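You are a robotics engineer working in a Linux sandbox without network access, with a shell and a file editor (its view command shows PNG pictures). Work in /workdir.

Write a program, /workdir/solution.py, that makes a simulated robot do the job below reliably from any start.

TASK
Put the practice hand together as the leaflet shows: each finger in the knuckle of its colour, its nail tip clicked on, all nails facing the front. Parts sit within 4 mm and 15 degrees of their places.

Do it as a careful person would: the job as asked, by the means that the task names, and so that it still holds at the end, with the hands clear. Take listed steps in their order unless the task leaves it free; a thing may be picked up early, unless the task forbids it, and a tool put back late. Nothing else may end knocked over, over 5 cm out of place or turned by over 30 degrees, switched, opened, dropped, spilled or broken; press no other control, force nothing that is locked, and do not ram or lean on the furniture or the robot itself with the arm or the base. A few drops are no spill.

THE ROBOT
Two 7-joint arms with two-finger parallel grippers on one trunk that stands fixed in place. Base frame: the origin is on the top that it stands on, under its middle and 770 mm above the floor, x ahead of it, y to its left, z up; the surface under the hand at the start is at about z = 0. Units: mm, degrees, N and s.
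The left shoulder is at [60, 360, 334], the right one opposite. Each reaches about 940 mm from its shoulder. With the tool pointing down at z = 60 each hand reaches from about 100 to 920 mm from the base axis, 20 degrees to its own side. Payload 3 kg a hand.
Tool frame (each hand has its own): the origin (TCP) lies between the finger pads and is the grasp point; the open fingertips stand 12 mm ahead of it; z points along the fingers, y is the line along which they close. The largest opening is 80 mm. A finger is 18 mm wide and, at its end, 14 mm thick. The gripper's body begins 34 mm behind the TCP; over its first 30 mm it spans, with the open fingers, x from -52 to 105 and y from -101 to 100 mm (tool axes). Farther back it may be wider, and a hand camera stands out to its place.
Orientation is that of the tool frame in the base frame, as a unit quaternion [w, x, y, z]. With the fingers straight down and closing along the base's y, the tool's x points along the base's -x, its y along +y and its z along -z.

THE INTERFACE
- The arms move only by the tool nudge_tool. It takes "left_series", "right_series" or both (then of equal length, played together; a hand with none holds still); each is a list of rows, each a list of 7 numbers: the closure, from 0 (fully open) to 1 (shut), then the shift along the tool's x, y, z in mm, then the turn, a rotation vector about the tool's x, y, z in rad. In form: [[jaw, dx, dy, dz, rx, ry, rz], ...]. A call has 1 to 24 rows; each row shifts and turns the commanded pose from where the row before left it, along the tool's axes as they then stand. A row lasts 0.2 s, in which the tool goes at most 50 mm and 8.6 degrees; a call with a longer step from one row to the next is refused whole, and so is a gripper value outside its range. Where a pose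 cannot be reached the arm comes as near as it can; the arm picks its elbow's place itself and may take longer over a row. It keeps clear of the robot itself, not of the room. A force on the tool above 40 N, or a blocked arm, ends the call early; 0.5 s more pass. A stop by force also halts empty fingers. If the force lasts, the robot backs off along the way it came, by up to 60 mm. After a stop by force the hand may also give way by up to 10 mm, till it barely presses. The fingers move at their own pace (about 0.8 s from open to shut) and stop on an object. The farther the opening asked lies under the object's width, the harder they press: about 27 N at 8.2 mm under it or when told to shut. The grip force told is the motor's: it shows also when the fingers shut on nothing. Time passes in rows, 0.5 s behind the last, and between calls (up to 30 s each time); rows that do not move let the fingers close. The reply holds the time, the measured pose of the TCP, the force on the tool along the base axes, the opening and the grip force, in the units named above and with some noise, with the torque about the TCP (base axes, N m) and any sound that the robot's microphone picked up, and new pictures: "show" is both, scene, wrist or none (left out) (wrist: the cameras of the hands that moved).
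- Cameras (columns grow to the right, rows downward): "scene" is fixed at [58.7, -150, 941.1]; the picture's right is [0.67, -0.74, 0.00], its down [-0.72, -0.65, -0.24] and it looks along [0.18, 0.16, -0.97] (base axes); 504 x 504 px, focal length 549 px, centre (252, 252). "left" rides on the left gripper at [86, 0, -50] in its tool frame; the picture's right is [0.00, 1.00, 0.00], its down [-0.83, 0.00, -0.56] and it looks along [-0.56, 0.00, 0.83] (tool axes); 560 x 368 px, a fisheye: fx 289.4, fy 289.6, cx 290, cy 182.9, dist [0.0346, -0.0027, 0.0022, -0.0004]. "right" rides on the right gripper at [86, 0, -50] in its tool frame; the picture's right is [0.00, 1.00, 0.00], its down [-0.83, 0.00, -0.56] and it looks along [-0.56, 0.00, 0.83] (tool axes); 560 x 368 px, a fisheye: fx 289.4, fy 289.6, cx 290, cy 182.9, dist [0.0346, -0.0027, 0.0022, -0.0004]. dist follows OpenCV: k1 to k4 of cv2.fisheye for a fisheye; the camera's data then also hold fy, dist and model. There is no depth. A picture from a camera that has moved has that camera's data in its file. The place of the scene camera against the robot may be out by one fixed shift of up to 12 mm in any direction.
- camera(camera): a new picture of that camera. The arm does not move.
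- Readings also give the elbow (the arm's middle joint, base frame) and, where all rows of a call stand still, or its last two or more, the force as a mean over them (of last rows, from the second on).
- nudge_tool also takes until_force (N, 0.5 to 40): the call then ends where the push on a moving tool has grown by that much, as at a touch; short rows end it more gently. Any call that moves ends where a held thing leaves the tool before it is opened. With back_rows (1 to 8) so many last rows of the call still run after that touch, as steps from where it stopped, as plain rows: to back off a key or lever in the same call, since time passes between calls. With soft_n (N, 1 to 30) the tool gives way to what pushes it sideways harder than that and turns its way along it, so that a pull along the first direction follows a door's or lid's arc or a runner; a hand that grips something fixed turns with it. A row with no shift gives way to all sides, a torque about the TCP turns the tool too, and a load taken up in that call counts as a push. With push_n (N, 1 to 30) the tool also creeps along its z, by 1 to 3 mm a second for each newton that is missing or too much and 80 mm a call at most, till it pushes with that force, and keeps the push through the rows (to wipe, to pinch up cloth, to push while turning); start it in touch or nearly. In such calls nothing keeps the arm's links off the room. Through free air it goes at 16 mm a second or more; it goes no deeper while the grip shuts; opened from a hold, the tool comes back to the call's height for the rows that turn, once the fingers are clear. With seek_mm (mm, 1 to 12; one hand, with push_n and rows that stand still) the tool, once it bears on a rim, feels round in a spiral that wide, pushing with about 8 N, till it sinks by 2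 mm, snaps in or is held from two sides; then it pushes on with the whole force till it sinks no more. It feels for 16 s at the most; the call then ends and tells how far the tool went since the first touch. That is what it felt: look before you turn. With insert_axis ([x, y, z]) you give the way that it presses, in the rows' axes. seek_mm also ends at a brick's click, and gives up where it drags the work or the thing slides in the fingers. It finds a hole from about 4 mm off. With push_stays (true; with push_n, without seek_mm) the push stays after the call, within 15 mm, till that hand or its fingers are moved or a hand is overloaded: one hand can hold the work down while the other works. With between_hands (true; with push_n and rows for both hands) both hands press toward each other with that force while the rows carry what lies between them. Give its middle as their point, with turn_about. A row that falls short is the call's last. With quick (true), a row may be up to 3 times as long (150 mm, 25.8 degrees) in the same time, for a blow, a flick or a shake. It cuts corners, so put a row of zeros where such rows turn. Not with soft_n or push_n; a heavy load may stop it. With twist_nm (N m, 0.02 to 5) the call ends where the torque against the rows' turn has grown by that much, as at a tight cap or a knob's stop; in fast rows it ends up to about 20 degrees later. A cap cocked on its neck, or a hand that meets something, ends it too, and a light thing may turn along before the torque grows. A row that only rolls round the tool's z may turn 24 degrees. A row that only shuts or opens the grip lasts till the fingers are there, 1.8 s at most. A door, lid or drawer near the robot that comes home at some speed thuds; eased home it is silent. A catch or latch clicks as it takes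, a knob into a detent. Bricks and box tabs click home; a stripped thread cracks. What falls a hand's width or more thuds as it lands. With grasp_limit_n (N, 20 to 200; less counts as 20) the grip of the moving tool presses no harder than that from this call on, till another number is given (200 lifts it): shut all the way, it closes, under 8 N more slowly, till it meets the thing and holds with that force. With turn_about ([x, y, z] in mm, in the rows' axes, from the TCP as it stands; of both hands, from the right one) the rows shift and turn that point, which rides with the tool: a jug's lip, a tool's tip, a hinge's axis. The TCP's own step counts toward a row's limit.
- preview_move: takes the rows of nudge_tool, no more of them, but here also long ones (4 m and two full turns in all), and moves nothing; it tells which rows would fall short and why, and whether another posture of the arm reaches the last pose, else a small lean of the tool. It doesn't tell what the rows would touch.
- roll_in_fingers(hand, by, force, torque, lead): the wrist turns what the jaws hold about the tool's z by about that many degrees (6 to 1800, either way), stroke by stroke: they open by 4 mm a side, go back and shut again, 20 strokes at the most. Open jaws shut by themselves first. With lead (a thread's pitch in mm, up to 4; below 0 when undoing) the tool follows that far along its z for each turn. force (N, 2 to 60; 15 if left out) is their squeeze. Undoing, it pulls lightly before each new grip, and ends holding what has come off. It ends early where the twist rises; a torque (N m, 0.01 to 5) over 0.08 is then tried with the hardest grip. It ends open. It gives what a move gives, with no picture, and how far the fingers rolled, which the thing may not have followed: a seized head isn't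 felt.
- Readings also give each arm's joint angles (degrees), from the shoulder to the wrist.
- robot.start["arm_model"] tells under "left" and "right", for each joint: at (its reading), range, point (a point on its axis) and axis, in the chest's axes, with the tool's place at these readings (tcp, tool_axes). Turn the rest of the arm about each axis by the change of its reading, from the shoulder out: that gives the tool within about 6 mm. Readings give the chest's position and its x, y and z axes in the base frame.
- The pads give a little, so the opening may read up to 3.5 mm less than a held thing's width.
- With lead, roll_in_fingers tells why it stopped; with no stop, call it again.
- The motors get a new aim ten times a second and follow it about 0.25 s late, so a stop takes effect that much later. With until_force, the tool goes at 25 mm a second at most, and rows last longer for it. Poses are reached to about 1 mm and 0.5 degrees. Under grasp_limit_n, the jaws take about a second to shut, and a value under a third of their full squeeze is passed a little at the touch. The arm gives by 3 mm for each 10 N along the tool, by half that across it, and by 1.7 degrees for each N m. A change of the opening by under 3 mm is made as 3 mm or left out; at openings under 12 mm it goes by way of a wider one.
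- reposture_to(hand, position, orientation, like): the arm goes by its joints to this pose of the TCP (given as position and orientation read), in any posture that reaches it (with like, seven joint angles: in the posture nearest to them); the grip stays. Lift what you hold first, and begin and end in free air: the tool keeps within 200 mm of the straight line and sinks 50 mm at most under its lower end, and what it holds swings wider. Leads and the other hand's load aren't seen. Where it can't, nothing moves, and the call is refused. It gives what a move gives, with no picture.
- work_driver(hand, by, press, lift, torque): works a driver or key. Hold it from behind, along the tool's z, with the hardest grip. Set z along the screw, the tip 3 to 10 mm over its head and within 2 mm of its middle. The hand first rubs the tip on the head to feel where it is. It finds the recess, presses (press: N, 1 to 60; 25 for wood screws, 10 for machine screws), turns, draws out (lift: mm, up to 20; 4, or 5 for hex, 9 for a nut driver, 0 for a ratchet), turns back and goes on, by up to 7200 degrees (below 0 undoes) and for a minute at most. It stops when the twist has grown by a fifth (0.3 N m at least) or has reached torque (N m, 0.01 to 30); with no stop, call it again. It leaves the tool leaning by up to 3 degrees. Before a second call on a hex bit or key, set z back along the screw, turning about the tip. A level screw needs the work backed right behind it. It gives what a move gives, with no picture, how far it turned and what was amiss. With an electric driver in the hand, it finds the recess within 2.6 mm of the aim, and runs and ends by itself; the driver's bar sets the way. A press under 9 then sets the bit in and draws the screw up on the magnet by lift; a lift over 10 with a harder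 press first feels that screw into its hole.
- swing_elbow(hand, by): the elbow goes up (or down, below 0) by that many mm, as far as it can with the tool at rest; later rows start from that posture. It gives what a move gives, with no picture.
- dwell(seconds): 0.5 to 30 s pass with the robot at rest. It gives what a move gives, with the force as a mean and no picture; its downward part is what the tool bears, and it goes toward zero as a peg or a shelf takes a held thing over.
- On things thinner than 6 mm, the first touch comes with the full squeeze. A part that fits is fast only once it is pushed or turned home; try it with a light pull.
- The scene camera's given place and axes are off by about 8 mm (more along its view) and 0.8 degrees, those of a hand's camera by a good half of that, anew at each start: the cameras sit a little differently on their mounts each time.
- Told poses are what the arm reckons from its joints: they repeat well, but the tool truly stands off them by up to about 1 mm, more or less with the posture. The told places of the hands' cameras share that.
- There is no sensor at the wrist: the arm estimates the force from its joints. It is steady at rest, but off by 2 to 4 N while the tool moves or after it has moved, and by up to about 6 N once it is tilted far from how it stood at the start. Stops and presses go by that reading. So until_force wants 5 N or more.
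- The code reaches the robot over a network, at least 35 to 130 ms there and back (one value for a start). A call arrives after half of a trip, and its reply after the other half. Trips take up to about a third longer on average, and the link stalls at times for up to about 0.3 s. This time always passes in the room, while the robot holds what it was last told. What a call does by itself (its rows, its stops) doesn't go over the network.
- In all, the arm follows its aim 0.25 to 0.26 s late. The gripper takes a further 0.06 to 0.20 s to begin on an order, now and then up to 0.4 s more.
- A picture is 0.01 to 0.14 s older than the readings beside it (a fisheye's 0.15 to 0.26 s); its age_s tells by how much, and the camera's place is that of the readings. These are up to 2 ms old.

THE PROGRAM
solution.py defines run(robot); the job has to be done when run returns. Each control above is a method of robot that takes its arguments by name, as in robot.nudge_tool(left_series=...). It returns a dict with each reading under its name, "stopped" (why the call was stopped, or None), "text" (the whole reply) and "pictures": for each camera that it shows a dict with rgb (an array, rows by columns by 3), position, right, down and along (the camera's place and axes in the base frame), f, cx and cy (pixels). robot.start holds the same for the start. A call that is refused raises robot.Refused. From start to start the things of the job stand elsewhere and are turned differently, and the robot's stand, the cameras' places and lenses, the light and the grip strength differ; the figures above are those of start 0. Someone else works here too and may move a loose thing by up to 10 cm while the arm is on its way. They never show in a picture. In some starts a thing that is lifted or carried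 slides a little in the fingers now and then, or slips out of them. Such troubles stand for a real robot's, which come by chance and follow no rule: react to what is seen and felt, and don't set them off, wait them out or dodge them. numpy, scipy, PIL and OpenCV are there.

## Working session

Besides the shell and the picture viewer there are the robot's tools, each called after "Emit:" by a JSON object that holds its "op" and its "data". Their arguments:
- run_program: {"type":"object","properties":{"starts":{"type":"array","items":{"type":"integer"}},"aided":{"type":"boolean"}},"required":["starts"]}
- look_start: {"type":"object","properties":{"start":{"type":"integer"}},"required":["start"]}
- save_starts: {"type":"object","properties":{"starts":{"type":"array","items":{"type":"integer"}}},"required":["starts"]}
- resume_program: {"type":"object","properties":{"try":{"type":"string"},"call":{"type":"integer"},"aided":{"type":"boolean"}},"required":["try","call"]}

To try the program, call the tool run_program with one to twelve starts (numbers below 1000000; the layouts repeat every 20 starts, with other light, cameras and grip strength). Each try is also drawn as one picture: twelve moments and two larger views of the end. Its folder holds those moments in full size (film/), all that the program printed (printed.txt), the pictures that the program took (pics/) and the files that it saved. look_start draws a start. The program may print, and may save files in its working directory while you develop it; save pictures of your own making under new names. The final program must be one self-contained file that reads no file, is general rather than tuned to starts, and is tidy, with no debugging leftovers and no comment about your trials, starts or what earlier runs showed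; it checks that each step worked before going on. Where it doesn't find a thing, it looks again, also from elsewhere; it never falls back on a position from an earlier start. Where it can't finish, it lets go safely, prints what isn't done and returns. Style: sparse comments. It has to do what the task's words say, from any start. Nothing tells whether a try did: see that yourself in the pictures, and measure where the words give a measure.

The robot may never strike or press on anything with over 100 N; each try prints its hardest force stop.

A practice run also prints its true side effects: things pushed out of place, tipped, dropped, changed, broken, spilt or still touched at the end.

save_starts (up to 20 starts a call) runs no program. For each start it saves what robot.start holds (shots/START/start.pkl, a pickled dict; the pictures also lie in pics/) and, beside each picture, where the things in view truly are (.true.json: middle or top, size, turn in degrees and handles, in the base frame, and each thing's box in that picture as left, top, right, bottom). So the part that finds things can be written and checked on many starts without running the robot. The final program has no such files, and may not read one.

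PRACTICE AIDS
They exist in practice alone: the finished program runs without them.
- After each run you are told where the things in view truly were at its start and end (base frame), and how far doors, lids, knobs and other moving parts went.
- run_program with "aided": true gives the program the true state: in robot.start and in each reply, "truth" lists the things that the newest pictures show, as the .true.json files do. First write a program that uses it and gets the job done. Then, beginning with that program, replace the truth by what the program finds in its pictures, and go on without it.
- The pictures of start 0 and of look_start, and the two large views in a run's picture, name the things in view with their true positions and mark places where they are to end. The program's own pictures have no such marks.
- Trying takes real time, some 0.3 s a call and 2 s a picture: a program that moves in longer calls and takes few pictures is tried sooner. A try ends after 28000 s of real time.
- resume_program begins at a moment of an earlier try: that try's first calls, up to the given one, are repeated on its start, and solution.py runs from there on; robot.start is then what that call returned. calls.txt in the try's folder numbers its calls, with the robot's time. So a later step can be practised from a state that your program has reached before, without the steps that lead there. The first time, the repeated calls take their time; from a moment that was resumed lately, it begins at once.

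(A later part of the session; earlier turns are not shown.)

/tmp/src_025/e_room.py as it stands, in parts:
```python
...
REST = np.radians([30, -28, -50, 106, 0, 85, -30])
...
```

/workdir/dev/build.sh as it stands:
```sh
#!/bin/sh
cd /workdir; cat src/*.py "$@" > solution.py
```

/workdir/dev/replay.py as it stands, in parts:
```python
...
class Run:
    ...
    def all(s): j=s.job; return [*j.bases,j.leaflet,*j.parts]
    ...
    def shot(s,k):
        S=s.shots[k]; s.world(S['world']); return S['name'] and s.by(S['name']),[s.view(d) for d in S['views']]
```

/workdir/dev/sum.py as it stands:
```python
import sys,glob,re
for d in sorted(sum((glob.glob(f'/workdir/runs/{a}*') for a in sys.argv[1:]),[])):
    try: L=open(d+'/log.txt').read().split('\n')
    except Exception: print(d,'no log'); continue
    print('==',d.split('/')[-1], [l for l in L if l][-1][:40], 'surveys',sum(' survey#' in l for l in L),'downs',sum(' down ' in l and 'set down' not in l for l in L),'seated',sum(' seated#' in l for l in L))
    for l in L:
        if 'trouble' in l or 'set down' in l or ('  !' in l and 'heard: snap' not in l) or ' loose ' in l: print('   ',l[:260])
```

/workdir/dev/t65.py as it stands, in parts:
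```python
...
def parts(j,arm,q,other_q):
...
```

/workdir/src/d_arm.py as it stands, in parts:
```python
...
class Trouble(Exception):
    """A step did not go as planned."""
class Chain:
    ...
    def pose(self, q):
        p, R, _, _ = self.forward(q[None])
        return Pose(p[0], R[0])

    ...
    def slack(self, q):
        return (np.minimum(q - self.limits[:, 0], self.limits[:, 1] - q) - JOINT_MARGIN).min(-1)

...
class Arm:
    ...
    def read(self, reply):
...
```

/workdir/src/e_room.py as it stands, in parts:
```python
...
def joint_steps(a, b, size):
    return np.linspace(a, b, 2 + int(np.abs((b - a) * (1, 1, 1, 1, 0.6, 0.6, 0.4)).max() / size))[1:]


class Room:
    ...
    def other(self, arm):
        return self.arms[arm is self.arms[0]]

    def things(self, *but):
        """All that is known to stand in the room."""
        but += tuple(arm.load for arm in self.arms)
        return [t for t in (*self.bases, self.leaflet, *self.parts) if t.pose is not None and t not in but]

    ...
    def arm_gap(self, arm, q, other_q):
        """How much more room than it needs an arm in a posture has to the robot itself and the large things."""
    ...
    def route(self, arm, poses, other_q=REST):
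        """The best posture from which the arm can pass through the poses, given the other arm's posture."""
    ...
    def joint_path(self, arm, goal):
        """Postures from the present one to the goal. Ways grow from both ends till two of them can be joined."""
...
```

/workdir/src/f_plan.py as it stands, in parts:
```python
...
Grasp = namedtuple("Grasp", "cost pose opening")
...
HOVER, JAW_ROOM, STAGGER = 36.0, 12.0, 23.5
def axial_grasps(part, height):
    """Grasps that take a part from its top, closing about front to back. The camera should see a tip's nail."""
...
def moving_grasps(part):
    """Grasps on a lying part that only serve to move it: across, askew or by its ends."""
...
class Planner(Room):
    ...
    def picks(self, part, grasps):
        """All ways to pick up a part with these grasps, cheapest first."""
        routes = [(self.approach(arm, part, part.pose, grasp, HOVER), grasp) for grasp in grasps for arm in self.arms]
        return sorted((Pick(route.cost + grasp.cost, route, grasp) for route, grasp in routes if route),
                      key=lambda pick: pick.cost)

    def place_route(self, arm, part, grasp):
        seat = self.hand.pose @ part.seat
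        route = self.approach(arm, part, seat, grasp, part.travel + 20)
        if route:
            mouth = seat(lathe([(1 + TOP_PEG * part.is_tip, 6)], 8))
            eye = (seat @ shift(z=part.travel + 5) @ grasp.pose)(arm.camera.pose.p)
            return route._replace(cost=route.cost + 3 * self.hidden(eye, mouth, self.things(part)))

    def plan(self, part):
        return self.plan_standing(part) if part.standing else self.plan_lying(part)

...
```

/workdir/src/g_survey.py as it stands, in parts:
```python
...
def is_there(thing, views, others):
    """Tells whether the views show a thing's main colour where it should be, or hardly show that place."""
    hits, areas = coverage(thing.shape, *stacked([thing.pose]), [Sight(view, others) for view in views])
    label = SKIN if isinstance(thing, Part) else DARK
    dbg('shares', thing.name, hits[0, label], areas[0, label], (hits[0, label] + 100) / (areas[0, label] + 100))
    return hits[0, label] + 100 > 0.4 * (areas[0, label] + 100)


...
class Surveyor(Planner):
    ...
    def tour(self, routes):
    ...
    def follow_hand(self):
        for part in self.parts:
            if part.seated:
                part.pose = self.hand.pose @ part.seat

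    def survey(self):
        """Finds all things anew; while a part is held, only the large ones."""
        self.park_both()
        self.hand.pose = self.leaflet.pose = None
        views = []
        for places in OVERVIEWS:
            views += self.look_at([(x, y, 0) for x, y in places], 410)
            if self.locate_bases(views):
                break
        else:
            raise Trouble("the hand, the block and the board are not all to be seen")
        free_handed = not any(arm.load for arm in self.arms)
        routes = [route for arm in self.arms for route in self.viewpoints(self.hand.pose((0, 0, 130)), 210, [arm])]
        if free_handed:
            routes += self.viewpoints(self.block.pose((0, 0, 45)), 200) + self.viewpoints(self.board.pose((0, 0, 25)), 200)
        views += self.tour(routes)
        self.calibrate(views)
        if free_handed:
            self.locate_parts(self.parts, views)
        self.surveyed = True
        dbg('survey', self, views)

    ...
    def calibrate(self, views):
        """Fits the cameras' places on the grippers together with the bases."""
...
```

```bash
cd /workdir && grep "bases\|calib\|either\|practice hand \[" runs/026_start28/log.txt | cut -c1-170; sed -n '156,175p' runs/026_start28/calls.txt | tr '\n' ';'; ls runs/026_start28 runs/026_start28/film | tr '\n' ' '
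```

```text
c32 t54 r37 bases ['nail tip board', 'finger block', 'practice hand']
c32 t54 r38 either way [np.float32(464.7168), np.float32(-13141.609)]
c32 t54 r38 bases met 0.81
c70 t118 r79 calibrated 0.84 [array([ 7.07, -1.08,  3.5 , -0.53,  0.46, -0.08]), array([ 2.84, -3.52, -0.59, -0.1 , -0.09,  0.16])]
     practice hand [271.2 -33.3  65.7] z1.00 yaw-93 
c111 t207 r164 bases ['practice hand', 'nail tip board', 'finger block']
c111 t207 r165 either way [np.float32(26501.988), np.float32(-11289.328)]
c111 t207 r166 bases met 0.81
c146 t268 r210 calibrated 0.76 [array([ 7.36, -0.82,  3.47, -0.48,  0.4 , -0.14]), array([ 3.12, -2.55, -0.54,  0.08, -0.14,  0.13])]
     practice hand [271.3 -33.5  66. ] z1.00 yaw-93 
c188 t353 r276 bases ['nail tip board', 'practice hand', 'finger block']
c188 t353 r277 either way [np.float32(22758.023), np.float32(-12281.721)]
c188 t353 r277 bases met 0.77
c223 t407 r319 calibrated 0.81 [array([ 7.22, -0.46,  3.55, -0.44,  0.39, -0.06]), array([ 2.99, -3.41, -0.34, -0.06, -0.14,  0.16])]
     practice hand [370.7 -37.7  66.3] z1.00 yaw-92 
c265 t494 r390 bases ['practice hand', 'nail tip board', 'finger block']
c265 t494 r391 either way [np.float32(24597.8), np.float32(-12524.246)]
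c265 t494 r391 bases met 0.75
c304 t559 r443 calibrated 0.80 [array([ 7.65, -1.13,  3.3 , -0.51,  0.34, -0.12]), array([ 3.02, -3.43, -0.71, -0.09, -0.13,  0.16])]
     practice hand [370.6 -37.6  65.8] z1.00 yaw-92 
c344 t641 r512 bases ['practice hand', 'nail tip board', 'finger block']
c344 t641 r513 either way [np.float32(25026.195), np.float32(-12262.75)]
c344 t641 r513 bases met 0.76
c381 t701 r561 calibrated 0.79 [array([ 7.38, -0.87,  3.48, -0.49,  0.39, -0.09]), array([ 3.18, -3.23, -0.65, -0.04, -0.16,  0.13])]
     practice hand [370.7 -37.6  65.9] z1.00 yaw-92 
156 291.6 s nudge_tool;157 301.4 s nudge_tool;158 302.4 s nudge_tool;159 303.8 s nudge_tool;160 306.5 s reposture_to;161 308.4 s reposture_to;162 311.0 s reposture_to;163 314.5 s reposture_to;164 316.7 s reposture_to;165 317.5 s nudge_tool;166 317.6 s camera;167 319.8 s reposture_to;168 321.8 s reposture_to;169 322.6 s nudge_tool;170 322.7 s camera;171 325.3 s reposture_to;172 327.8 s reposture_to;173 328.6 s nudge_tool;174 328.7 s camera;175 331.9 s reposture_to;runs/026_start28: calls.txt data.pkl film film.png log.txt pics printed.txt solution.py  runs/026_start28/film: 00_0s.png 01_30s.png 02_65s.png 03_93s.png 04_130s.png 05_175s.png 06_231s.png 07_301s.png 08_380s.png 09_469s.png 10_611s.png 11_725s.png 
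```

```bash
cd /workdir && python3 - <<'E'
def sub(p,a,b,n=1):
    s=open(p).read(); assert s.count(a)>=1,(p,a); open(p,'w').write(s.replace(a,b))
sub('src/g_survey.py','''        views += self.tour(routes)
        self.calibrate(views)
''','''        near = self.tour(routes)
        if not all(is_there(base, near, self.things(base)) for base in self.bases):
            raise Trouble("something was moved while looking")
        views += near
        self.calibrate(views)
''')
E
sh dev/build.sh dev/dbg.py && cd dev && cat > t69.py <<'E'
from replay import *
r=Run('026_start28'); j=r.job
for k in (1,3,7):
    r.shot(k); arm=j.arms[1]
    for g in (REST,j.plan(j.fingers[0]).route.q):
        t=time.time(); w=j.joint_path(arm,g); print(k,[arm.chain.pose(q).p.round().tolist() for q in w],'%.1fs'%(time.time()-t))
for n,k in (('026_start25',36),('026_start28',0),('026_start21',48)):
    r=Run(n); j=r.job; r.shot(k)
    for f in j.fingers[:4]: f.seated=True
    j.follow_hand()
    for p in [j.fingers[4]]+j.tips:
        t=time.time(); pl=j.plan(p); alt=None
        if not pl: alt=j.picks(p,axial_grasps(p,p.deep_hold) if p.standing else moving_grasps(p))
        print(n,p.name,pl and (round(pl.cost,2),pl.route.arm.side),alt is not None and [round(a.cost,2) for a in alt[:3]],'%.1fs'%(time.time()-t))
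E
python3 t69.py
```

```text
1 [[227.0, 355.0, 146.0], [488.0, -574.0, 553.0]] 0.1s
1 [[227.0, 355.0, 146.0], [245.0, 357.0, 201.0], [239.0, 352.0, 288.0], [264.0, 396.0, 301.0], [488.0, -574.0, 553.0], [269.0, 249.0, 226.0]] 0.3s
3 [[230.0, 364.0, 145.0], [488.0, -574.0, 553.0]] 0.1s
3 [[230.0, 364.0, 145.0], [488.0, -574.0, 553.0], [269.0, 249.0, 226.0]] 0.3s
7 [[228.0, 365.0, 118.0], [488.0, -574.0, 553.0]] 0.1s
7 [[228.0, 365.0, 118.0], [256.0, 379.0, 205.0], [488.0, -574.0, 553.0], [270.0, 248.0, 226.0]] 0.3s
026_start25 thumb finger None [np.float64(2.22), np.float64(3.18), np.float64(3.4)] 1.2s
026_start25 middle nail tip (np.float64(0.74), 'left') False 1.0s
026_start25 ring nail tip (np.float64(0.66), 'left') False 1.6s
026_start25 index nail tip (np.float64(0.87), 'left') False 1.4s
026_start25 little nail tip None [np.float64(0.61), np.float64(1.12), np.float64(1.12)] 1.9s
026_start25 thumb nail tip (np.float64(3.55), 'left') False 0.5s
026_start28 thumb finger None [np.float64(3.2)] 1.1s
026_start28 middle nail tip (np.float64(3.65), 'left') False 0.6s
026_start28 ring nail tip (np.float64(1.64), 'left') False 0.9s
026_start28 index nail tip (np.float64(0.81), 'left') False 1.4s
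026_start28 little nail tip (np.float64(0.67), 'left') False 1.4s
026_start28 thumb nail tip (np.float64(1.24), 'left') False 1.0s
026_start21 thumb finger (np.float64(0.99), 'right') False 1.0s
026_start21 middle nail tip (np.float64(2.28), 'left') False 0.6s
026_start21 ring nail tip (np.float64(0.82), 'left') False 1.4s
026_start21 index nail tip (np.float64(0.8), 'left') False 1.6s
026_start21 little nail tip (np.float64(1.0), 'left') False 0.9s
026_start21 thumb nail tip (np.float64(2.1), 'left') False 0.8s
```

Emit:
{"op": "run_program", "data": {"starts": [25,28,27,29,30,31,32,33,34,36,37,38]}}

```text
start 25: the program ran to its end; ended at 775 s after 459 calls; force stops 1, the hardest at 40 N; side effects: wj thumb is still touched; picture: runs/028_start25/film.png
truly, at the start (base frame, mm): practice hand middle [315.0, -30.0, 66.0], turned 22.0 degrees; practice thumb middle [239.0, 356.0, 10.0], turned 6.0 degrees; practice index finger middle [340.0, 175.0, 40.0], turned -102.0 degrees; practice middle finger middle [263.0, 248.0, 45.0], turned -74.0 degrees; practice ring finger middle [332.0, 229.0, 42.0], turned -57.0 degrees; practice little finger middle [272.0, 192.0, 34.0], turned -92.0 degrees; red nail tip middle [230.0, -245.0, 31.0], turned -81.0 degrees; yellow nail tip middle [301.0, -244.0, 31.0], turned -56.0 degrees; green nail tip middle [252.0, -276.0, 21.0], turned -129.0 degrees; blue nail tip middle [279.0, -194.0, 31.0], turned -74.0 degrees; purple nail tip middle [308.0, -294.0, 20.0], turned 151.0 degrees; practice hand leaflet middle [602.0, -42.0, 133.0], turned -72.0 degrees; finger block middle [302.0, 225.0, 10.0], turned -81.0 degrees; nail tip board middle [274.0, -256.0, 9.0], turned -66.0 degrees
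truly, at the end (base frame, mm): practice hand middle [315.0, -30.0, 66.0], turned 22.0 degrees; practice thumb middle [501.0, -118.0, 503.0], turned -93.0 degrees; practice index finger middle [280.0, -44.0, 147.0], turned 24.0 degrees; practice middle finger middle [305.0, -34.0, 156.0], turned 20.0 degrees; practice ring finger middle [330.0, -23.0, 150.0], turned 24.0 degrees; practice little finger middle [354.0, -14.0, 133.0], turned 22.0 degrees; red nail tip middle [230.0, -245.0, 31.0], turned -81.0 degrees; yellow nail tip middle [301.0, -244.0, 31.0], turned -56.0 degrees; green nail tip middle [252.0, -276.0, 21.0], turned -129.0 degrees; blue nail tip middle [279.0, -194.0, 31.0], turned -74.0 degrees; purple nail tip middle [308.0, -294.0, 20.0], turned 151.0 degrees; practice hand leaflet middle [602.0, -42.0, 133.0], turned -72.0 degrees
the right arm cannot move so: it found no way there; nothing moved
the thumb finger slipped out
the right arm cannot move so: it found no way there; nothing moved
the right arm was stopped: stopped (right hand): the force on the tool passed its limit at 40 N (the readings are from after the stop); the commanded pose is now the measured one
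the right arm cannot move so: it found no way there; nothing moved
too many troubles

start 28: the program ran to its end; ended at 1117 s after 743 calls; force stops 0; side effects: none; picture: runs/028_start28/film.png
truly, at the start (base frame, mm): practice hand middle [271.0, -33.0, 66.0], turned -93.0 degrees; practice thumb middle [212.0, 362.0, 10.0], turned 180.0 degrees; practice index finger middle [341.0, 171.0, 40.0], turned -105.0 degrees; practice middle finger middle [269.0, 249.0, 45.0], turned -77.0 degrees; practice ring finger middle [336.0, 226.0, 42.0], turned -60.0 degrees; practice little finger middle [274.0, 193.0, 34.0], turned -95.0 degrees; red nail tip middle [228.0, -207.0, 21.0], turned -153.0 degrees; yellow nail tip middle [301.0, -235.0, 31.0], turned -86.0 degrees; green nail tip middle [234.0, -257.0, 31.0], turned -74.0 degrees; blue nail tip middle [301.0, -196.0, 20.0], turned 20.0 degrees; purple nail tip middle [282.0, -280.0, 20.0], turned -28.0 degrees; practice hand leaflet middle [621.0, -55.0, 133.0], turned -89.0 degrees; finger block middle [307.0, 224.0, 10.0], turned -85.0 degrees; nail tip board middle [272.0, -232.0, 9.0], turned -96.0 degrees
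truly, at the end (base frame, mm): practice hand middle [271.0, -34.0, 66.0], turned -93.0 degrees; practice thumb middle [275.0, 37.0, 98.0], turned -93.0 degrees; practice index finger middle [273.0, 5.0, 147.0], turned -90.0 degrees; practice middle finger middle [272.0, -23.0, 156.0], turned -93.0 degrees; practice ring finger middle [270.0, -49.0, 150.0], turned -93.0 degrees; practice little finger middle [270.0, -75.0, 133.0], turned -91.0 degrees; red nail tip middle [275.0, 57.0, 125.0], turned -91.0 degrees; yellow nail tip middle [273.0, 11.0, 192.0], turned -89.0 degrees; green nail tip middle [272.0, -23.0, 206.0], turned -93.0 degrees; blue nail tip middle [270.0, -53.0, 197.0], turned -96.0 degrees; purple nail tip middle [269.0, -85.0, 171.0], turned -97.0 degrees
the thumb nail tip is not seen in its place
the practice hand is complete

start 27: the program ran to its end; ended at 797 s after 515 calls; force stops 0; side effects: none; picture: runs/028_start27/film.png
truly, at the start (base frame, mm): practice hand middle [230.0, -21.0, 66.0], turned -105.0 degrees; practice thumb middle [170.0, 171.0, 24.0], turned 26.0 degrees; practice index finger middle [301.0, 177.0, 40.0], turned -117.0 degrees; practice middle finger middle [247.0, 268.0, 45.0], turned -89.0 degrees; practice ring finger middle [308.0, 232.0, 42.0], turned -72.0 degrees; practice little finger middle [240.0, 213.0, 34.0], turned -107.0 degrees; red nail tip middle [201.0, -216.0, 31.0], turned -100.0 degrees; yellow nail tip middle [271.0, -222.0, 20.0], turned -126.0 degrees; green nail tip middle [193.0, -254.0, 21.0], turned -102.0 degrees; blue nail tip middle [263.0, -184.0, 31.0], turned -93.0 degrees; purple nail tip middle [272.0, -294.0, 31.0], turned -71.0 degrees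; practice hand leaflet middle [527.0, -162.0, 133.0], turned -79.0 degrees; nail tip board middle [238.0, -242.0, 9.0], turned -85.0 degrees; hair roller middle [300.0, -754.0, 133.0], turned 180.0 degrees; finger block middle [278.0, 236.0, 10.0], turned -97.0 degrees
truly, at the end (base frame, mm): practice hand middle [230.0, -21.0, 66.0], turned -105.0 degrees; practice thumb middle [248.0, 47.0, 98.0], turned -104.0 degrees; practice index finger middle [240.0, 17.0, 147.0], turned -106.0 degrees; practice middle finger middle [233.0, -10.0, 156.0], turned -107.0 degrees; practice ring finger middle [225.0, -36.0, 150.0], turned -104.0 degrees; practice little finger middle [219.0, -61.0, 133.0], turned -106.0 degrees; red nail tip middle [253.0, 66.0, 125.0], turned -102.0 degrees; yellow nail tip middle [241.0, 22.0, 192.0], turned -110.0 degrees; green nail tip middle [233.0, -10.0, 206.0], turned -108.0 degrees; blue nail tip middle [224.0, -40.0, 197.0], turned -104.0 degrees; purple nail tip middle [216.0, -70.0, 170.0], turned -104.0 degrees
the practice hand is complete

start 29: the program ran to its end; ended at 1232 s after 872 calls; force stops 0; side effects: none; picture: runs/028_start29/film.png
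truly, at the start (base frame, mm): practice hand middle [298.0, -32.0, 66.0], turned -77.0 degrees; practice thumb middle [300.0, 321.0, 24.0], turned -90.0 degrees; practice index finger middle [344.0, 165.0, 40.0], turned -114.0 degrees; practice middle finger middle [284.0, 252.0, 45.0], turned -86.0 degrees; practice ring finger middle [347.0, 219.0, 42.0], turned -69.0 degrees; practice little finger middle [280.0, 196.0, 34.0], turned -104.0 degrees; red nail tip middle [235.0, -195.0, 21.0], turned 98.0 degrees; yellow nail tip middle [313.0, -248.0, 31.0], turned -86.0 degrees; green nail tip middle [246.0, -269.0, 31.0], turned -74.0 degrees; blue nail tip middle [319.0, -193.0, 31.0], turned -104.0 degrees; purple nail tip middle [308.0, -302.0, 31.0], turned -82.0 degrees; practice hand leaflet middle [644.0, -112.0, 133.0], turned -103.0 degrees; hair roller middle [350.0, -754.0, 133.0], turned -180.0 degrees; nail tip board middle [284.0, -245.0, 9.0], turned -96.0 degrees
truly, at the end (base frame, mm): practice hand middle [298.0, -32.0, 66.0], turned -77.0 degrees; practice thumb middle [282.0, 37.0, 98.0], turned -77.0 degrees; practice index finger middle [289.0, 6.0, 147.0], turned -77.0 degrees; practice middle finger middle [295.0, -21.0, 156.0], turned -75.0 degrees; practice ring finger middle [301.0, -48.0, 150.0], turned -79.0 degrees; practice little finger middle [307.0, -72.0, 133.0], turned -81.0 degrees; red nail tip middle [278.0, 56.0, 125.0], turned -76.0 degrees; yellow nail tip middle [288.0, 11.0, 192.0], turned -75.0 degrees; green nail tip middle [295.0, -21.0, 206.0], turned -78.0 degrees; blue nail tip middle [302.0, -51.0, 197.0], turned -74.0 degrees; purple nail tip middle [309.0, -81.0, 170.0], turned -77.0 degrees
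the middle finger does not go in
the practice hand is complete

start 30: the program ran to its end; ended at 757 s after 507 calls; force stops 0; side effects: none; picture: runs/028_start30/film.png
truly, at the start (base frame, mm): practice hand middle [321.0, 0.0, 66.0], turned -36.0 degrees; practice thumb middle [370.0, 234.0, 24.0], turned -131.0 degrees; practice index finger middle [281.0, 186.0, 40.0], turned -120.0 degrees; practice middle finger middle [232.0, 279.0, 45.0], turned -92.0 degrees; practice ring finger middle [291.0, 240.0, 42.0], turned -75.0 degrees; practice little finger middle [222.0, 224.0, 34.0], turned -110.0 degrees; red nail tip middle [245.0, -201.0, 31.0], turned -112.0 degrees; yellow nail tip middle [307.0, -236.0, 31.0], turned -87.0 degrees; green nail tip middle [239.0, -257.0, 31.0], turned -75.0 degrees; blue nail tip middle [293.0, -182.0, 20.0], turned -31.0 degrees; purple nail tip middle [300.0, -291.0, 31.0], turned -83.0 degrees; practice hand leaflet middle [637.0, -162.0, 133.0], turned -79.0 degrees; finger block middle [261.0, 245.0, 10.0], turned -100.0 degrees
truly, at the end (base frame, mm): practice hand middle [321.0, 0.0, 66.0], turned -36.0 degrees; practice thumb middle [265.0, 42.0, 98.0], turned -37.0 degrees; practice index finger middle [290.0, 22.0, 147.0], turned -37.0 degrees; practice middle finger middle [312.0, 7.0, 156.0], turned -39.0 degrees; practice ring finger middle [334.0, -10.0, 150.0], turned -36.0 degrees; practice little finger middle [356.0, -26.0, 133.0], turned -36.0 degrees; red nail tip middle [249.0, 54.0, 125.0], turned -35.0 degrees; yellow nail tip middle [286.0, 25.0, 192.0], turned -34.0 degrees; green nail tip middle [312.0, 6.0, 206.0], turned -37.0 degrees; blue nail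 tip middle [337.0, -12.0, 197.0], turned -32.0 degrees; purple nail tip middle [365.0, -33.0, 170.0], turned -33.0 degrees
the left arm cannot move so: it found no way there; nothing moved
the practice hand is complete

start 31: the program ran to its end; ended at 1267 s after 885 calls; force stops 0; side effects: none; picture: runs/028_start31/film.png
truly, at the start (base frame, mm): practice hand middle [282.0, 3.0, 66.0], turned -135.0 degrees; practice thumb middle [367.0, 146.0, 24.0], turned -51.0 degrees; practice index finger middle [299.0, 186.0, 40.0], turned -109.0 degrees; practice middle finger middle [232.0, 267.0, 45.0], turned -81.0 degrees; practice ring finger middle [297.0, 241.0, 42.0], turned -64.0 degrees; practice little finger middle [233.0, 211.0, 34.0], turned -99.0 degrees; red nail tip middle [232.0, -188.0, 21.0], turned -17.0 degrees; yellow nail tip middle [310.0, -215.0, 31.0], turned -85.0 degrees; green nail tip middle [243.0, -237.0, 31.0], turned -73.0 degrees; blue nail tip middle [314.0, -160.0, 31.0], turned -103.0 degrees; purple nail tip middle [306.0, -269.0, 31.0], turned -81.0 degrees; practice hand leaflet middle [576.0, -169.0, 133.0], turned -101.0 degrees; nail tip board middle [281.0, -212.0, 9.0], turned -95.0 degrees; finger block middle [267.0, 240.0, 10.0], turned -89.0 degrees
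truly, at the end (base frame, mm): practice hand middle [274.0, -6.0, 66.0], turned -135.0 degrees; practice thumb middle [324.0, 44.0, 98.0], turned -135.0 degrees; practice index finger middle [302.0, 22.0, 147.0], turned -129.0 degrees; practice middle finger middle [282.0, 2.0, 156.0], turned -134.0 degrees; practice ring finger middle [263.0, -17.0, 150.0], turned -134.0 degrees; practice little finger middle [244.0, -36.0, 133.0], turned -135.0 degrees; red nail tip middle [338.0, 58.0, 125.0], turned -133.0 degrees; yellow nail tip middle [305.0, 26.0, 192.0], turned -128.0 degrees; green nail tip middle [282.0, 3.0, 206.0], turned -131.0 degrees; blue nail tip middle [260.0, -20.0, 197.0], turned -135.0 degrees; purple nail tip middle [235.0, -44.0, 170.0], turned -135.0 degrees
the place of the thumb finger is not where it was
the place of the thumb nail tip is not where it was
the practice hand is complete

start 32: the program ran to its end; ended at 983 s after 662 calls; force stops 0; side effects: none; picture: runs/028_start32/film.png
truly, at the start (base frame, mm): practice hand middle [244.0, 12.0, 66.0], turned -161.0 degrees; practice thumb middle [313.0, 376.0, 10.0], turned -5.0 degrees; practice index finger middle [325.0, 171.0, 40.0], turned -110.0 degrees; practice middle finger middle [260.0, 254.0, 45.0], turned -82.0 degrees; practice ring finger middle [325.0, 226.0, 42.0], turned -65.0 degrees; practice little finger middle [260.0, 198.0, 34.0], turned -100.0 degrees; red nail tip middle [249.0, -212.0, 31.0], turned -107.0 degrees; yellow nail tip middle [313.0, -242.0, 31.0], turned -82.0 degrees; green nail tip middle [236.0, -252.0, 21.0], turned 6.0 degrees; blue nail tip middle [315.0, -187.0, 31.0], turned -100.0 degrees;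 purple nail tip middle [312.0, -297.0, 31.0], turned -78.0 degrees; practice hand leaflet middle [570.0, -171.0, 133.0], turned -82.0 degrees; nail tip board middle [284.0, -241.0, 9.0], turned -92.0 degrees; finger block middle [295.0, 226.0, 10.0], turned -90.0 degrees
truly, at the end (base frame, mm): practice hand middle [244.0, 12.0, 66.0], turned -161.0 degrees; practice thumb middle [311.0, 35.0, 98.0], turned -161.0 degrees; practice index finger middle [281.0, 25.0, 147.0], turned -162.0 degrees; practice middle finger middle [255.0, 16.0, 156.0], turned -159.0 degrees; practice ring finger middle [229.0, 7.0, 150.0], turned -160.0 degrees; practice little finger middle [205.0, -1.0, 133.0], turned -161.0 degrees; red nail tip middle [329.0, 42.0, 125.0], turned -158.0 degrees; yellow nail tip middle [286.0, 27.0, 191.0], turned -159.0 degrees; green nail tip middle [255.0, 16.0, 206.0], turned -165.0 degrees; blue nail tip middle [225.0, 6.0, 197.0], turned -157.0 degrees; purple nail tip middle [196.0, -4.0, 170.0], turned -160.0 degrees
the index finger does not go in
the practice hand is complete

start 33: the program ran to its end; ended at 768 s after 487 calls; force stops 0; side effects: none; picture: runs/028_start33/film.png
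truly, at the start (base frame, mm): practice hand middle [285.0, -7.0, 66.0], turned -132.0 degrees; practice thumb middle [369.0, 236.0, 24.0], turned 37.0 degrees; practice index finger middle [279.0, 187.0, 40.0], turned -122.0 degrees; practice middle finger middle [232.0, 281.0, 45.0], turned -94.0 degrees; practice ring finger middle [290.0, 241.0, 42.0], turned -77.0 degrees; red nail tip middle [244.0, -206.0, 31.0], turned -99.0 degrees; yellow nail tip middle [311.0, -227.0, 31.0], turned -74.0 degrees; blue nail tip middle [306.0, -173.0, 31.0], turned -92.0 degrees; purple nail tip middle [317.0, -282.0, 31.0], turned -70.0 degrees; practice hand leaflet middle [603.0, -128.0, 133.0], turned -98.0 degrees; finger block middle [260.0, 247.0, 10.0], turned -102.0 degrees
truly, at the end (base frame, mm): practice hand middle [285.0, -7.0, 66.0], turned -132.0 degrees; practice thumb middle [332.0, 45.0, 98.0], turned -131.0 degrees; practice index finger middle [311.0, 22.0, 147.0], turned -133.0 degrees; practice middle finger middle [293.0, 1.0, 156.0], turned -132.0 degrees; practice ring finger middle [274.0, -19.0, 150.0], turned -130.0 degrees; practice little finger middle [256.0, -39.0, 133.0], turned -131.0 degrees; red nail tip middle [345.0, 60.0, 125.0], turned -128.0 degrees; yellow nail tip middle [314.0, 26.0, 192.0], turned -129.0 degrees; green nail tip middle [292.0, 1.0, 206.0], turned -130.0 degrees; blue nail tip middle [271.0, -22.0, 197.0], turned -129.0 degrees; purple nail tip middle [248.0, -48.0, 170.0], turned -129.0 degrees
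the place of the thumb finger is not where it was
the practice hand is complete

start 34: the program ran to its end; ended at 755 s after 501 calls; force stops 0; side effects: none; picture: runs/028_start34/film.png
truly, at the start (base frame, mm): practice hand middle [271.0, -7.0, 66.0], turned -37.0 degrees; practice thumb middle [354.0, 296.0, 29.0], turned -73.0 degrees; practice index finger middle [362.0, 186.0, 40.0], turned -105.0 degrees; practice middle finger middle [291.0, 264.0, 45.0], turned -77.0 degrees; practice ring finger middle [358.0, 241.0, 42.0], turned -60.0 degrees; practice little finger middle [296.0, 208.0, 34.0], turned -95.0 degrees; red nail tip middle [221.0, -181.0, 21.0], turned -49.0 degrees; yellow nail tip middle [305.0, -216.0, 31.0], turned -85.0 degrees; green nail tip middle [238.0, -238.0, 31.0], turned -73.0 degrees; blue nail tip middle [310.0, -161.0, 31.0], turned -103.0 degrees; purple nail tip middle [283.0, -263.0, 20.0], turned -49.0 degrees; practice hand leaflet middle [639.0, -92.0, 133.0], turned -79.0 degrees; finger block middle [328.0, 238.0, 10.0], turned -85.0 degrees; nail tip board middle [276.0, -213.0, 9.0], turned -95.0 degrees
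truly, at the end (base frame, mm): practice hand middle [271.0, -7.0, 66.0], turned -37.0 degrees; practice thumb middle [215.0, 36.0, 98.0], turned -37.0 degrees; practice index finger middle [240.0, 17.0, 147.0], turned -37.0 degrees; practice middle finger middle [262.0, 0.0, 156.0], turned -36.0 degrees; practice ring finger middle [283.0, -17.0, 150.0], turned -36.0 degrees; practice little finger middle [305.0, -33.0, 133.0], turned -37.0 degrees; red nail tip middle [199.0, 47.0, 125.0], turned -36.0 degrees; yellow nail tip middle [235.0, 20.0, 191.0], turned -35.0 degrees; green nail tip middle [262.0, -1.0, 206.0], turned -35.0 degrees; blue nail tip middle [287.0, -19.0, 197.0], turned -36.0 degrees; purple nail tip middle [314.0, -41.0, 170.0], turned -42.0 degrees
the practice hand is complete

start 36: the program ran to its end; ended at 1570 s after 1078 calls; force stops 0; side effects: none; picture: runs/028_start36/film.png
truly, at the start (base frame, mm): practice hand middle [300.0, -34.0, 66.0], turned -78.0 degrees; practice thumb middle [331.0, 261.0, 29.0], turned -90.0 degrees; practice index finger middle [308.0, 153.0, 40.0], turned -122.0 degrees; practice middle finger middle [262.0, 248.0, 45.0], turned -94.0 degrees; practice ring finger middle [320.0, 207.0, 42.0], turned -77.0 degrees; red nail tip middle [238.0, -201.0, 31.0], turned -103.0 degrees; yellow nail tip middle [302.0, -240.0, 20.0], turned 98.0 degrees; green nail tip middle [241.0, -285.0, 21.0], turned -98.0 degrees; blue nail tip middle [302.0, -172.0, 31.0], turned -96.0 degrees; purple nail tip middle [306.0, -282.0, 31.0], turned -74.0 degrees; practice hand leaflet middle [579.0, -136.0, 133.0], turned -72.0 degrees
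truly, at the end (base frame, mm): practice hand middle [300.0, -36.0, 66.0], turned -78.0 degrees; practice index finger middle [292.0, 2.0, 147.0], turned -76.0 degrees; practice middle finger middle [298.0, -25.0, 156.0], turned -78.0 degrees; practice ring finger middle [303.0, -51.0, 150.0], turned -77.0 degrees; red nail tip middle [281.0, 53.0, 125.0], turned -76.0 degrees; yellow nail tip middle [388.0, 57.0, 9.0], turned -24.0 degrees; green nail tip middle [297.0, -26.0, 206.0], turned -76.0 degrees; blue nail tip middle [304.0, -55.0, 197.0], turned -78.0 degrees; purple nail tip middle [310.0, -86.0, 170.0], turned -78.0 degrees; practice hand leaflet middle [579.0, -136.0, 133.0], turned -72.0 degrees; nail tip board middle [274.0, -228.0, 9.0], turned -88.0 degrees; hair roller middle [350.0, -754.0, 133.0], turned -180.0 degrees
the left arm cannot move so: it found no way there; nothing moved
the index nail tip slipped out
no part that is due can be found and reached
the right arm was stopped: stopped in row 4 (right hand): the arm was blocked (forearm on something outside); the commanded pose is now the measured one
no part that is due can be found and reached
too many troubles

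start 37: the program ran to its end; ended at 897 s after 541 calls; force stops 0; side effects: none; picture: runs/028_start37/film.png
truly, at the start (base frame, mm): practice hand middle [277.0, 11.0, 66.0], turned -77.0 degrees; practice thumb middle [172.0, 297.0, 10.0], turned -98.0 degrees; practice index finger middle [327.0, 167.0, 40.0], turned -109.0 degrees; practice middle finger middle [260.0, 249.0, 45.0], turned -81.0 degrees; practice ring finger middle [325.0, 222.0, 42.0], turned -64.0 degrees; practice little finger middle [261.0, 193.0, 34.0], turned -99.0 degrees; red nail tip middle [223.0, -211.0, 21.0], turned 160.0 degrees; yellow nail tip middle [294.0, -235.0, 20.0], turned 110.0 degrees; green nail tip middle [239.0, -273.0, 31.0], turned -72.0 degrees; blue nail tip middle [310.0, -195.0, 31.0], turned -102.0 degrees; purple nail tip middle [302.0, -305.0, 31.0], turned -80.0 degrees; practice hand leaflet middle [650.0, -88.0, 133.0], turned -82.0 degrees; finger block middle [296.0, 222.0, 10.0], turned -89.0 degrees; nail tip board middle [276.0, -248.0, 9.0], turned -94.0 degrees
truly, at the end (base frame, mm): practice hand middle [277.0, 11.0, 66.0], turned -77.0 degrees; practice thumb middle [172.0, 297.0, 10.0], turned -98.0 degrees; practice index finger middle [268.0, 48.0, 147.0], turned -79.0 degrees; practice middle finger middle [274.0, 22.0, 156.0], turned -76.0 degrees; practice ring finger middle [281.0, -4.0, 150.0], turned -78.0 degrees; practice little finger middle [286.0, -29.0, 133.0], turned -75.0 degrees; red nail tip middle [223.0, -211.0, 21.0], turned 160.0 degrees; yellow nail tip middle [294.0, -235.0, 20.0], turned 110.0 degrees; green nail tip middle [239.0, -273.0, 31.0], turned -72.0 degrees; blue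 nail tip middle [310.0, -195.0, 31.0], turned -102.0 degrees; purple nail tip middle [302.0, -305.0, 31.0], turned -80.0 degrees; finger block middle [296.0, 222.0, 10.0], turned -89.0 degrees; handbag hook middle [-40.0, 497.0, 4.0], turned -90.0 degrees
no part that is due can be found and reached
no part that is due can be found and reached
no part that is due can be found and reached
no part that is due can be found and reached
no part that is due can be found and reached
too many troubles

start 38: the program ran to its end; ended at 756 s after 517 calls; force stops 0; side effects: none; picture: runs/028_start38/film.png
truly, at the start (base frame, mm): practice hand middle [264.0, -2.0, 66.0], turned -79.0 degrees; practice thumb middle [358.0, 277.0, 29.0], turned -75.0 degrees; practice index finger middle [363.0, 168.0, 40.0], turned -107.0 degrees; practice middle finger middle [294.0, 248.0, 45.0], turned -79.0 degrees; practice ring finger middle [360.0, 222.0, 42.0], turned -62.0 degrees; practice little finger middle [296.0, 192.0, 34.0], turned -97.0 degrees; red nail tip middle [230.0, -197.0, 31.0], turned -110.0 degrees; yellow nail tip middle [292.0, -231.0, 31.0], turned -85.0 degrees; green nail tip middle [226.0, -237.0, 21.0], turned -101.0 degrees; blue nail tip middle [297.0, -176.0, 31.0], turned -103.0 degrees; purple nail tip middle [286.0, -286.0, 31.0], turned -81.0 degrees; practice hand leaflet middle [592.0, -80.0, 133.0], turned -96.0 degrees; finger block middle [330.0, 221.0, 10.0], turned -87.0 degrees
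truly, at the end (base frame, mm): practice hand middle [264.0, -3.0, 66.0], turned -79.0 degrees; practice thumb middle [251.0, 66.0, 98.0], turned -80.0 degrees; practice index finger middle [257.0, 35.0, 147.0], turned -79.0 degrees; practice middle finger middle [262.0, 8.0, 156.0], turned -79.0 degrees; practice ring finger middle [267.0, -18.0, 150.0], turned -80.0 degrees; practice little finger middle [272.0, -44.0, 133.0], turned -80.0 degrees; red nail tip middle [248.0, 86.0, 125.0], turned -77.0 degrees; yellow nail tip middle [256.0, 41.0, 191.0], turned -77.0 degrees; green nail tip middle [262.0, 8.0, 206.0], turned -83.0 degrees; blue nail tip middle [267.0, -22.0, 197.0], turned -77.0 degrees; purple nail tip middle [274.0, -53.0, 170.0], turned -78.0 degrees
the left arm cannot move so: it found no way there; nothing moved
the practice hand is complete
```

```bash
cd /workdir
python3 dev/sum.py 028 | grep -v " loose " | sed 's/ @ assemble:[0-9]*//; s/the commanded pose is now the measured one//' | cut -c1-190
```

```text
== 028_start25 c456 t775 r642 end surveys 4 downs 4 seated 4
    c238 t377 r312 set down thumb finger [ 410.63 -208.86   17.48]
    c244 t390 r322 trouble#38 the right arm cannot move so: it found no way there; nothing moved step:1517 relocate:1691 set_down:1704 take_over:1100 travel:1053 swing:929 call:892
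    c246 t393 r324   !nudge_tool stopped in row 4 (right hand): the held thing left the tool;  ['heard: thud']
    c246 t393 r324 trouble#39 the thumb finger slipped out retreat:1725 line:903 play:896 call:890 read:875
    c377 t629 r499 trouble#46 the right arm cannot move so: it found no way there; nothing moved step:1505 insert:1617 take_over:1100 travel:1053 swing:929 call:892
    c421 t712 r587   !reposture_to stopped (right hand): the force on the tool passed its limit at 40 N (the readings are from after the stop);  []
    c421 t712 r587 trouble#48 the right arm was stopped: stopped (right hand): the force on the tool passed its limit at 40 N (the readings are from after the stop);  step:1505 insert:1617 t
    c456 t775 r642 trouble#50 the right arm cannot move so: it found no way there; nothing moved step:1505 insert:1617 take_over:1100 travel:1053 swing:929 call:892
== 028_start27 c515 t797 r662 end surveys 1 downs 12 seated 10
== 028_start28 c743 t1117 r917 end surveys 2 downs 25 seated 10
    c355 t505 r422 set down thumb finger [470.04 269.76  16.49]
    c679 t1005 r850 trouble#146 the thumb nail tip is not seen in its place step:1505 insert:1641
== 028_start29 c872 t1232 r989 end surveys 2 downs 27 seated 10
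    c147 t198 r163 trouble#23 the middle finger does not go in step:1505 insert:1631
    c242 t307 r279 set down middle finger [470.31 150.18  65.78]
== 028_start30 c506 t757 r672 end surveys 2 downs 11 seated 10
    c386 t580 r495 trouble#87 the left arm cannot move so: it found no way there; nothing moved step:1505 insert:1617 take_over:1100 travel:1053 swing:929 call:892
== 028_start31 c885 t1267 r1111 end surveys 3 downs 24 seated 11
    c290 t404 r350 trouble#59 the place of the thumb finger is not where it was step:1505 insert:1622
    c806 t1143 r989 trouble#149 the place of the thumb nail tip is not where it was step:1505 insert:1622
== 028_start32 c662 t983 r860 end surveys 2 downs 24 seated 10
    c256 t394 r333 trouble#45 the index finger does not go in step:1505 insert:1631
== 028_start33 c487 t768 r677 end surveys 2 downs 12 seated 10
    c241 t383 r318 trouble#45 the place of the thumb finger is not where it was step:1505 insert:1622
== 028_start34 c501 t755 r628 end surveys 1 downs 11 seated 10
== 028_start36 c1077 t1570 r1182 end surveys 5 downs 15 seated 9
    c385 t532 r447 trouble#85 the left arm cannot move so: it found no way there; nothing moved step:1505 insert:1617 take_over:1100 travel:1054 swing:929 call:892
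    c562 t798 r700   !reposture_to stopped (right hand): the held thing left the tool;  ['heard: thud']
    c562 t798 r700 trouble#116 the index nail tip slipped out step:1505 insert:1617 take_over:1100 travel:1053 swing:929 call:890 read:875
    c792 t1143 r909 trouble#118 no part that is due can be found and reached step:1519
    c871 t1277 r989   !nudge_tool stopped in row 4 (right hand): the arm was blocked (forearm on something outside);  []
    c871 t1277 r989 trouble#121 the right arm was stopped: stopped in row 4 (right hand): the arm was blocked (forearm on something outside);  step:1517 relocate:1690 fetch:1538 grip:1547 go
    c1077 t1570 r1182 trouble#123 no part that is due can be found and reached step:1519
== 028_start37 c541 t897 r735 end surveys 5 downs 4 seated 4
    c214 t329 r296 trouble#37 no part that is due can be found and reached step:1519
    c285 t450 r393 trouble#39 no part that is due can be found and reached step:1519
    c360 t583 r500 trouble#41 no part that is due can be found and reached step:1519
    c429 t704 r593 trouble#43 no part that is due can be found and reached step:1519
    c541 t897 r735 trouble#45 no part that is due can be found and reached step:1519
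== 028_start38 c516 t756 r674 end surveys 2 downs 14 seated 10
    c391 t564 r486 trouble#92 the left arm cannot move so: it found no way there; nothing moved step:1505 insert:1617 take_over:1100 travel:1054 swing:929 call:892
```

```bash
cd /workdir/dev && cat > t70.py <<'E'
from t65 import *
for n,k in (('028_start25',38),('028_start25',46),('028_start25',48),('028_start25',50),('028_start30',87),('028_start36',85),('028_start38',92)):
    r=Run(n); j=r.job; r.shot(k); arm=[a for a in j.arms if a.load][0]; o=j.other(arm); p=arm.load
    print(n,k,arm.side,p.name,np.degrees(arm.q).round(),arm.pose.p.round(),arm.pose.R[:,2],'gap %.0f'%j.arm_gap(arm,arm.q,o.q),'other',np.degrees(np.abs(o.q-REST).max()).round(),parts(j,arm,arm.q,o.q))
    if k==38: continue
    route=j.place_route(arm,p,Grasp(0,arm.hold.inv,2*p.radius+JAW_ROOM))
    print('    goal',np.degrees(route.q).round(),route.poses[0].p.round(),route.poses[0].R[:,2],'cost %.1f'%route.cost,parts(j,arm,route.q,o.q))
    way=j.joint_path(arm,route.q); qs=[arm.q]+[q for a,b in zip(way,way[1:]) for q in joint_steps(a,b,.7)]
    print('    way',len(way),[(arm.chain.pose(q).p.round().astype(int).tolist(),round(j.arm_gap(arm,q,o.q)),round(np.degrees(arm.chain.slack(q)))) for q in qs])
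E
python3 t70.py
```

```text
028_start25 38 right thumb finger [ 70.  -6. -74. 122.  13.  75.   8.] [ 540. -359.  316.] [-0.23  0.33 -0.92] gap 168 other 2.0 link 6-31 302 post 6-12 302 grip 51 [ 114. -380.  334.   66.] 278 at [112. -15. -74.] own 114
028_start25 46 right thumb finger [28. 22. -9. 51. 46. 87. 87.] [638.  15. 677.] [ 0.02  0.72 -0.69] gap 176 other 1.0 link 6-31 287 post 6-12 287 grip 54 [ 138. -319.  554.   64.] 427 at [ -32. -103. -112.] own 120
    goal [ -11.  -44.   67.  159. -116.  -24. -183.] [228. -65. 187.] [ 0.5   0.2  -0.84] cost 2.3 link 11-35 87 post 11-16 87 grip 20 [ 40.   0. 120.  35.] 80 at [112.  15. -74.] own 50
    way 2 [([638, 16, 677], 176, 22), ([636, -29, 664], 224, 75), ([442, 108, 574], 161, 38), ([228, -65, 187], 62, 1)]
028_start25 48 right thumb finger [ 22. -38. -46. 103.  -5.  97. -32.] [ 386. -619.  600.] [ 0.24  0.3  -0.92] gap 277 other 2.0 link 6-31 302 post 6-12 302 grip 51 [  82. -414.  334.   66.] 348 at [ 90.  15. -46.] own 125
    goal [ -10.  -44.   67.  159. -117.  -23. -182.] [228. -65. 187.] [ 0.5   0.21 -0.84] cost 2.3 link 11-35 89 post 11-16 89 grip 20 [ 40.   0. 120.  35.] 81 at [112.  15. -74.] own 52
    way 8 [([386, -619, 600], 277, 55), ([386, -619, 670], 279, 62), ([379, -632, 734], 281, 52), ([368, -645, 765], 303, 28), ([333, -605, 778], 293, 25), ([240, -633, 777], 271, 16), ([164, -618, 796], 250, 12), ([269, -505, 903], 318, 48), ([309, -257, 972], 211, 49), ([326, 75, 691], 99, 43), ([228, -65, 187], 64, 2)]
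028_start25 50 right thumb finger [   7.  -36.   18.  145.  -80.   15. -137.] [ 486. -117.  509.] [ 0.95  0.04 -0.31] gap 187 other 2.0 link 9-37 212 post 9-18 212 grip 52 [  53. -302.  334.   66.] 315 at [ -32. -103. -112.] own 92
    goal [ -10.  -44.   67.  159. -117.  -23. -183.] [228. -65. 187.] [ 0.5   0.21 -0.84] cost 2.3 link 11-35 88 post 11-16 88 grip 20 [ 40.   0. 120.  35.] 81 at [112.  15. -74.] own 51
    way 4 [([486, -117, 508], 187, 24), ([450, -136, 587], 228, 24), ([374, -45, 738], 146, 26), ([330, 86, 518], 93, 21), ([228, -65, 187], 63, 2)]
028_start30 87 left thumb nail tip [ 60. -11.  16. 143.  95.   4. -66.] [ 266. -118.  320.] [ 0.16 -0.73 -0.67] gap 108 other 2.0 link 15-31 133 post 15-12 133 grip 5 [  33. -309.  334.   66.] 161 at [ 14. -98. -33.] own 94
    goal [ 20. -18.  63. 157. 134. -11. -70.] [239.  60. 198.] [ 0.44 -0.32 -0.84] cost 3.3 link 15-28 74 post 15-9 74 grip 20 [ 40.   0. 120.  35.] 109 at [112. -15. -74.] own 76
    way 3 [([266, -117, 320], 108, 26), ([199, 86, 248], 44, 1), ([239, 60, 198], 49, 12)]
028_start36 85 left thumb nail tip [  90.  -17.  -27.  137.   96.    3. -121.] [371. -92. 400.] [ 0.26 -0.82 -0.51] gap 213 other 1.0 link 15-32 238 post 15-13 238 grip 5 [  30. -310.  334.   66.] 267 at [-14. -98. -33.] own 101
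    goal [ 111.  -32.  -51.  147.  147.  -25. -179.] [278.  65. 264.] [ 0.12 -0.53 -0.84] cost 1.7 link 18-28 256 post 18-9 256 grip 52 [114. 340. 334.  66.] 140 at [ 93. -15. -90.] own 89
    way 2 [([371, -92, 400], 213, 28), ([278, 65, 264], 130, 0)]
028_start38 92 left thumb nail tip [  83.  -21.  -20.  142.   99.    2. -108.] [355. -63. 390.] [ 0.26 -0.81 -0.52] gap 202 other 2.0 link 15-32 227 post 15-13 227 grip 29 [-55.   0. 370.  25.] 257 at [  32. -103. -112.] own 95
    goal [  99.  -38.  -39.  155.  151.  -26. -159.] [243.  99. 268.] [ 0.11 -0.54 -0.84] cost 1.5 link 18-28 244 post 18-9 244 grip 52 [118. 351. 334.  66.] 94 at [102. -11. -82.] own 80
    way 2 [([356, -64, 390], 202, 27), ([243, 99, 268], 84, -1)]
```

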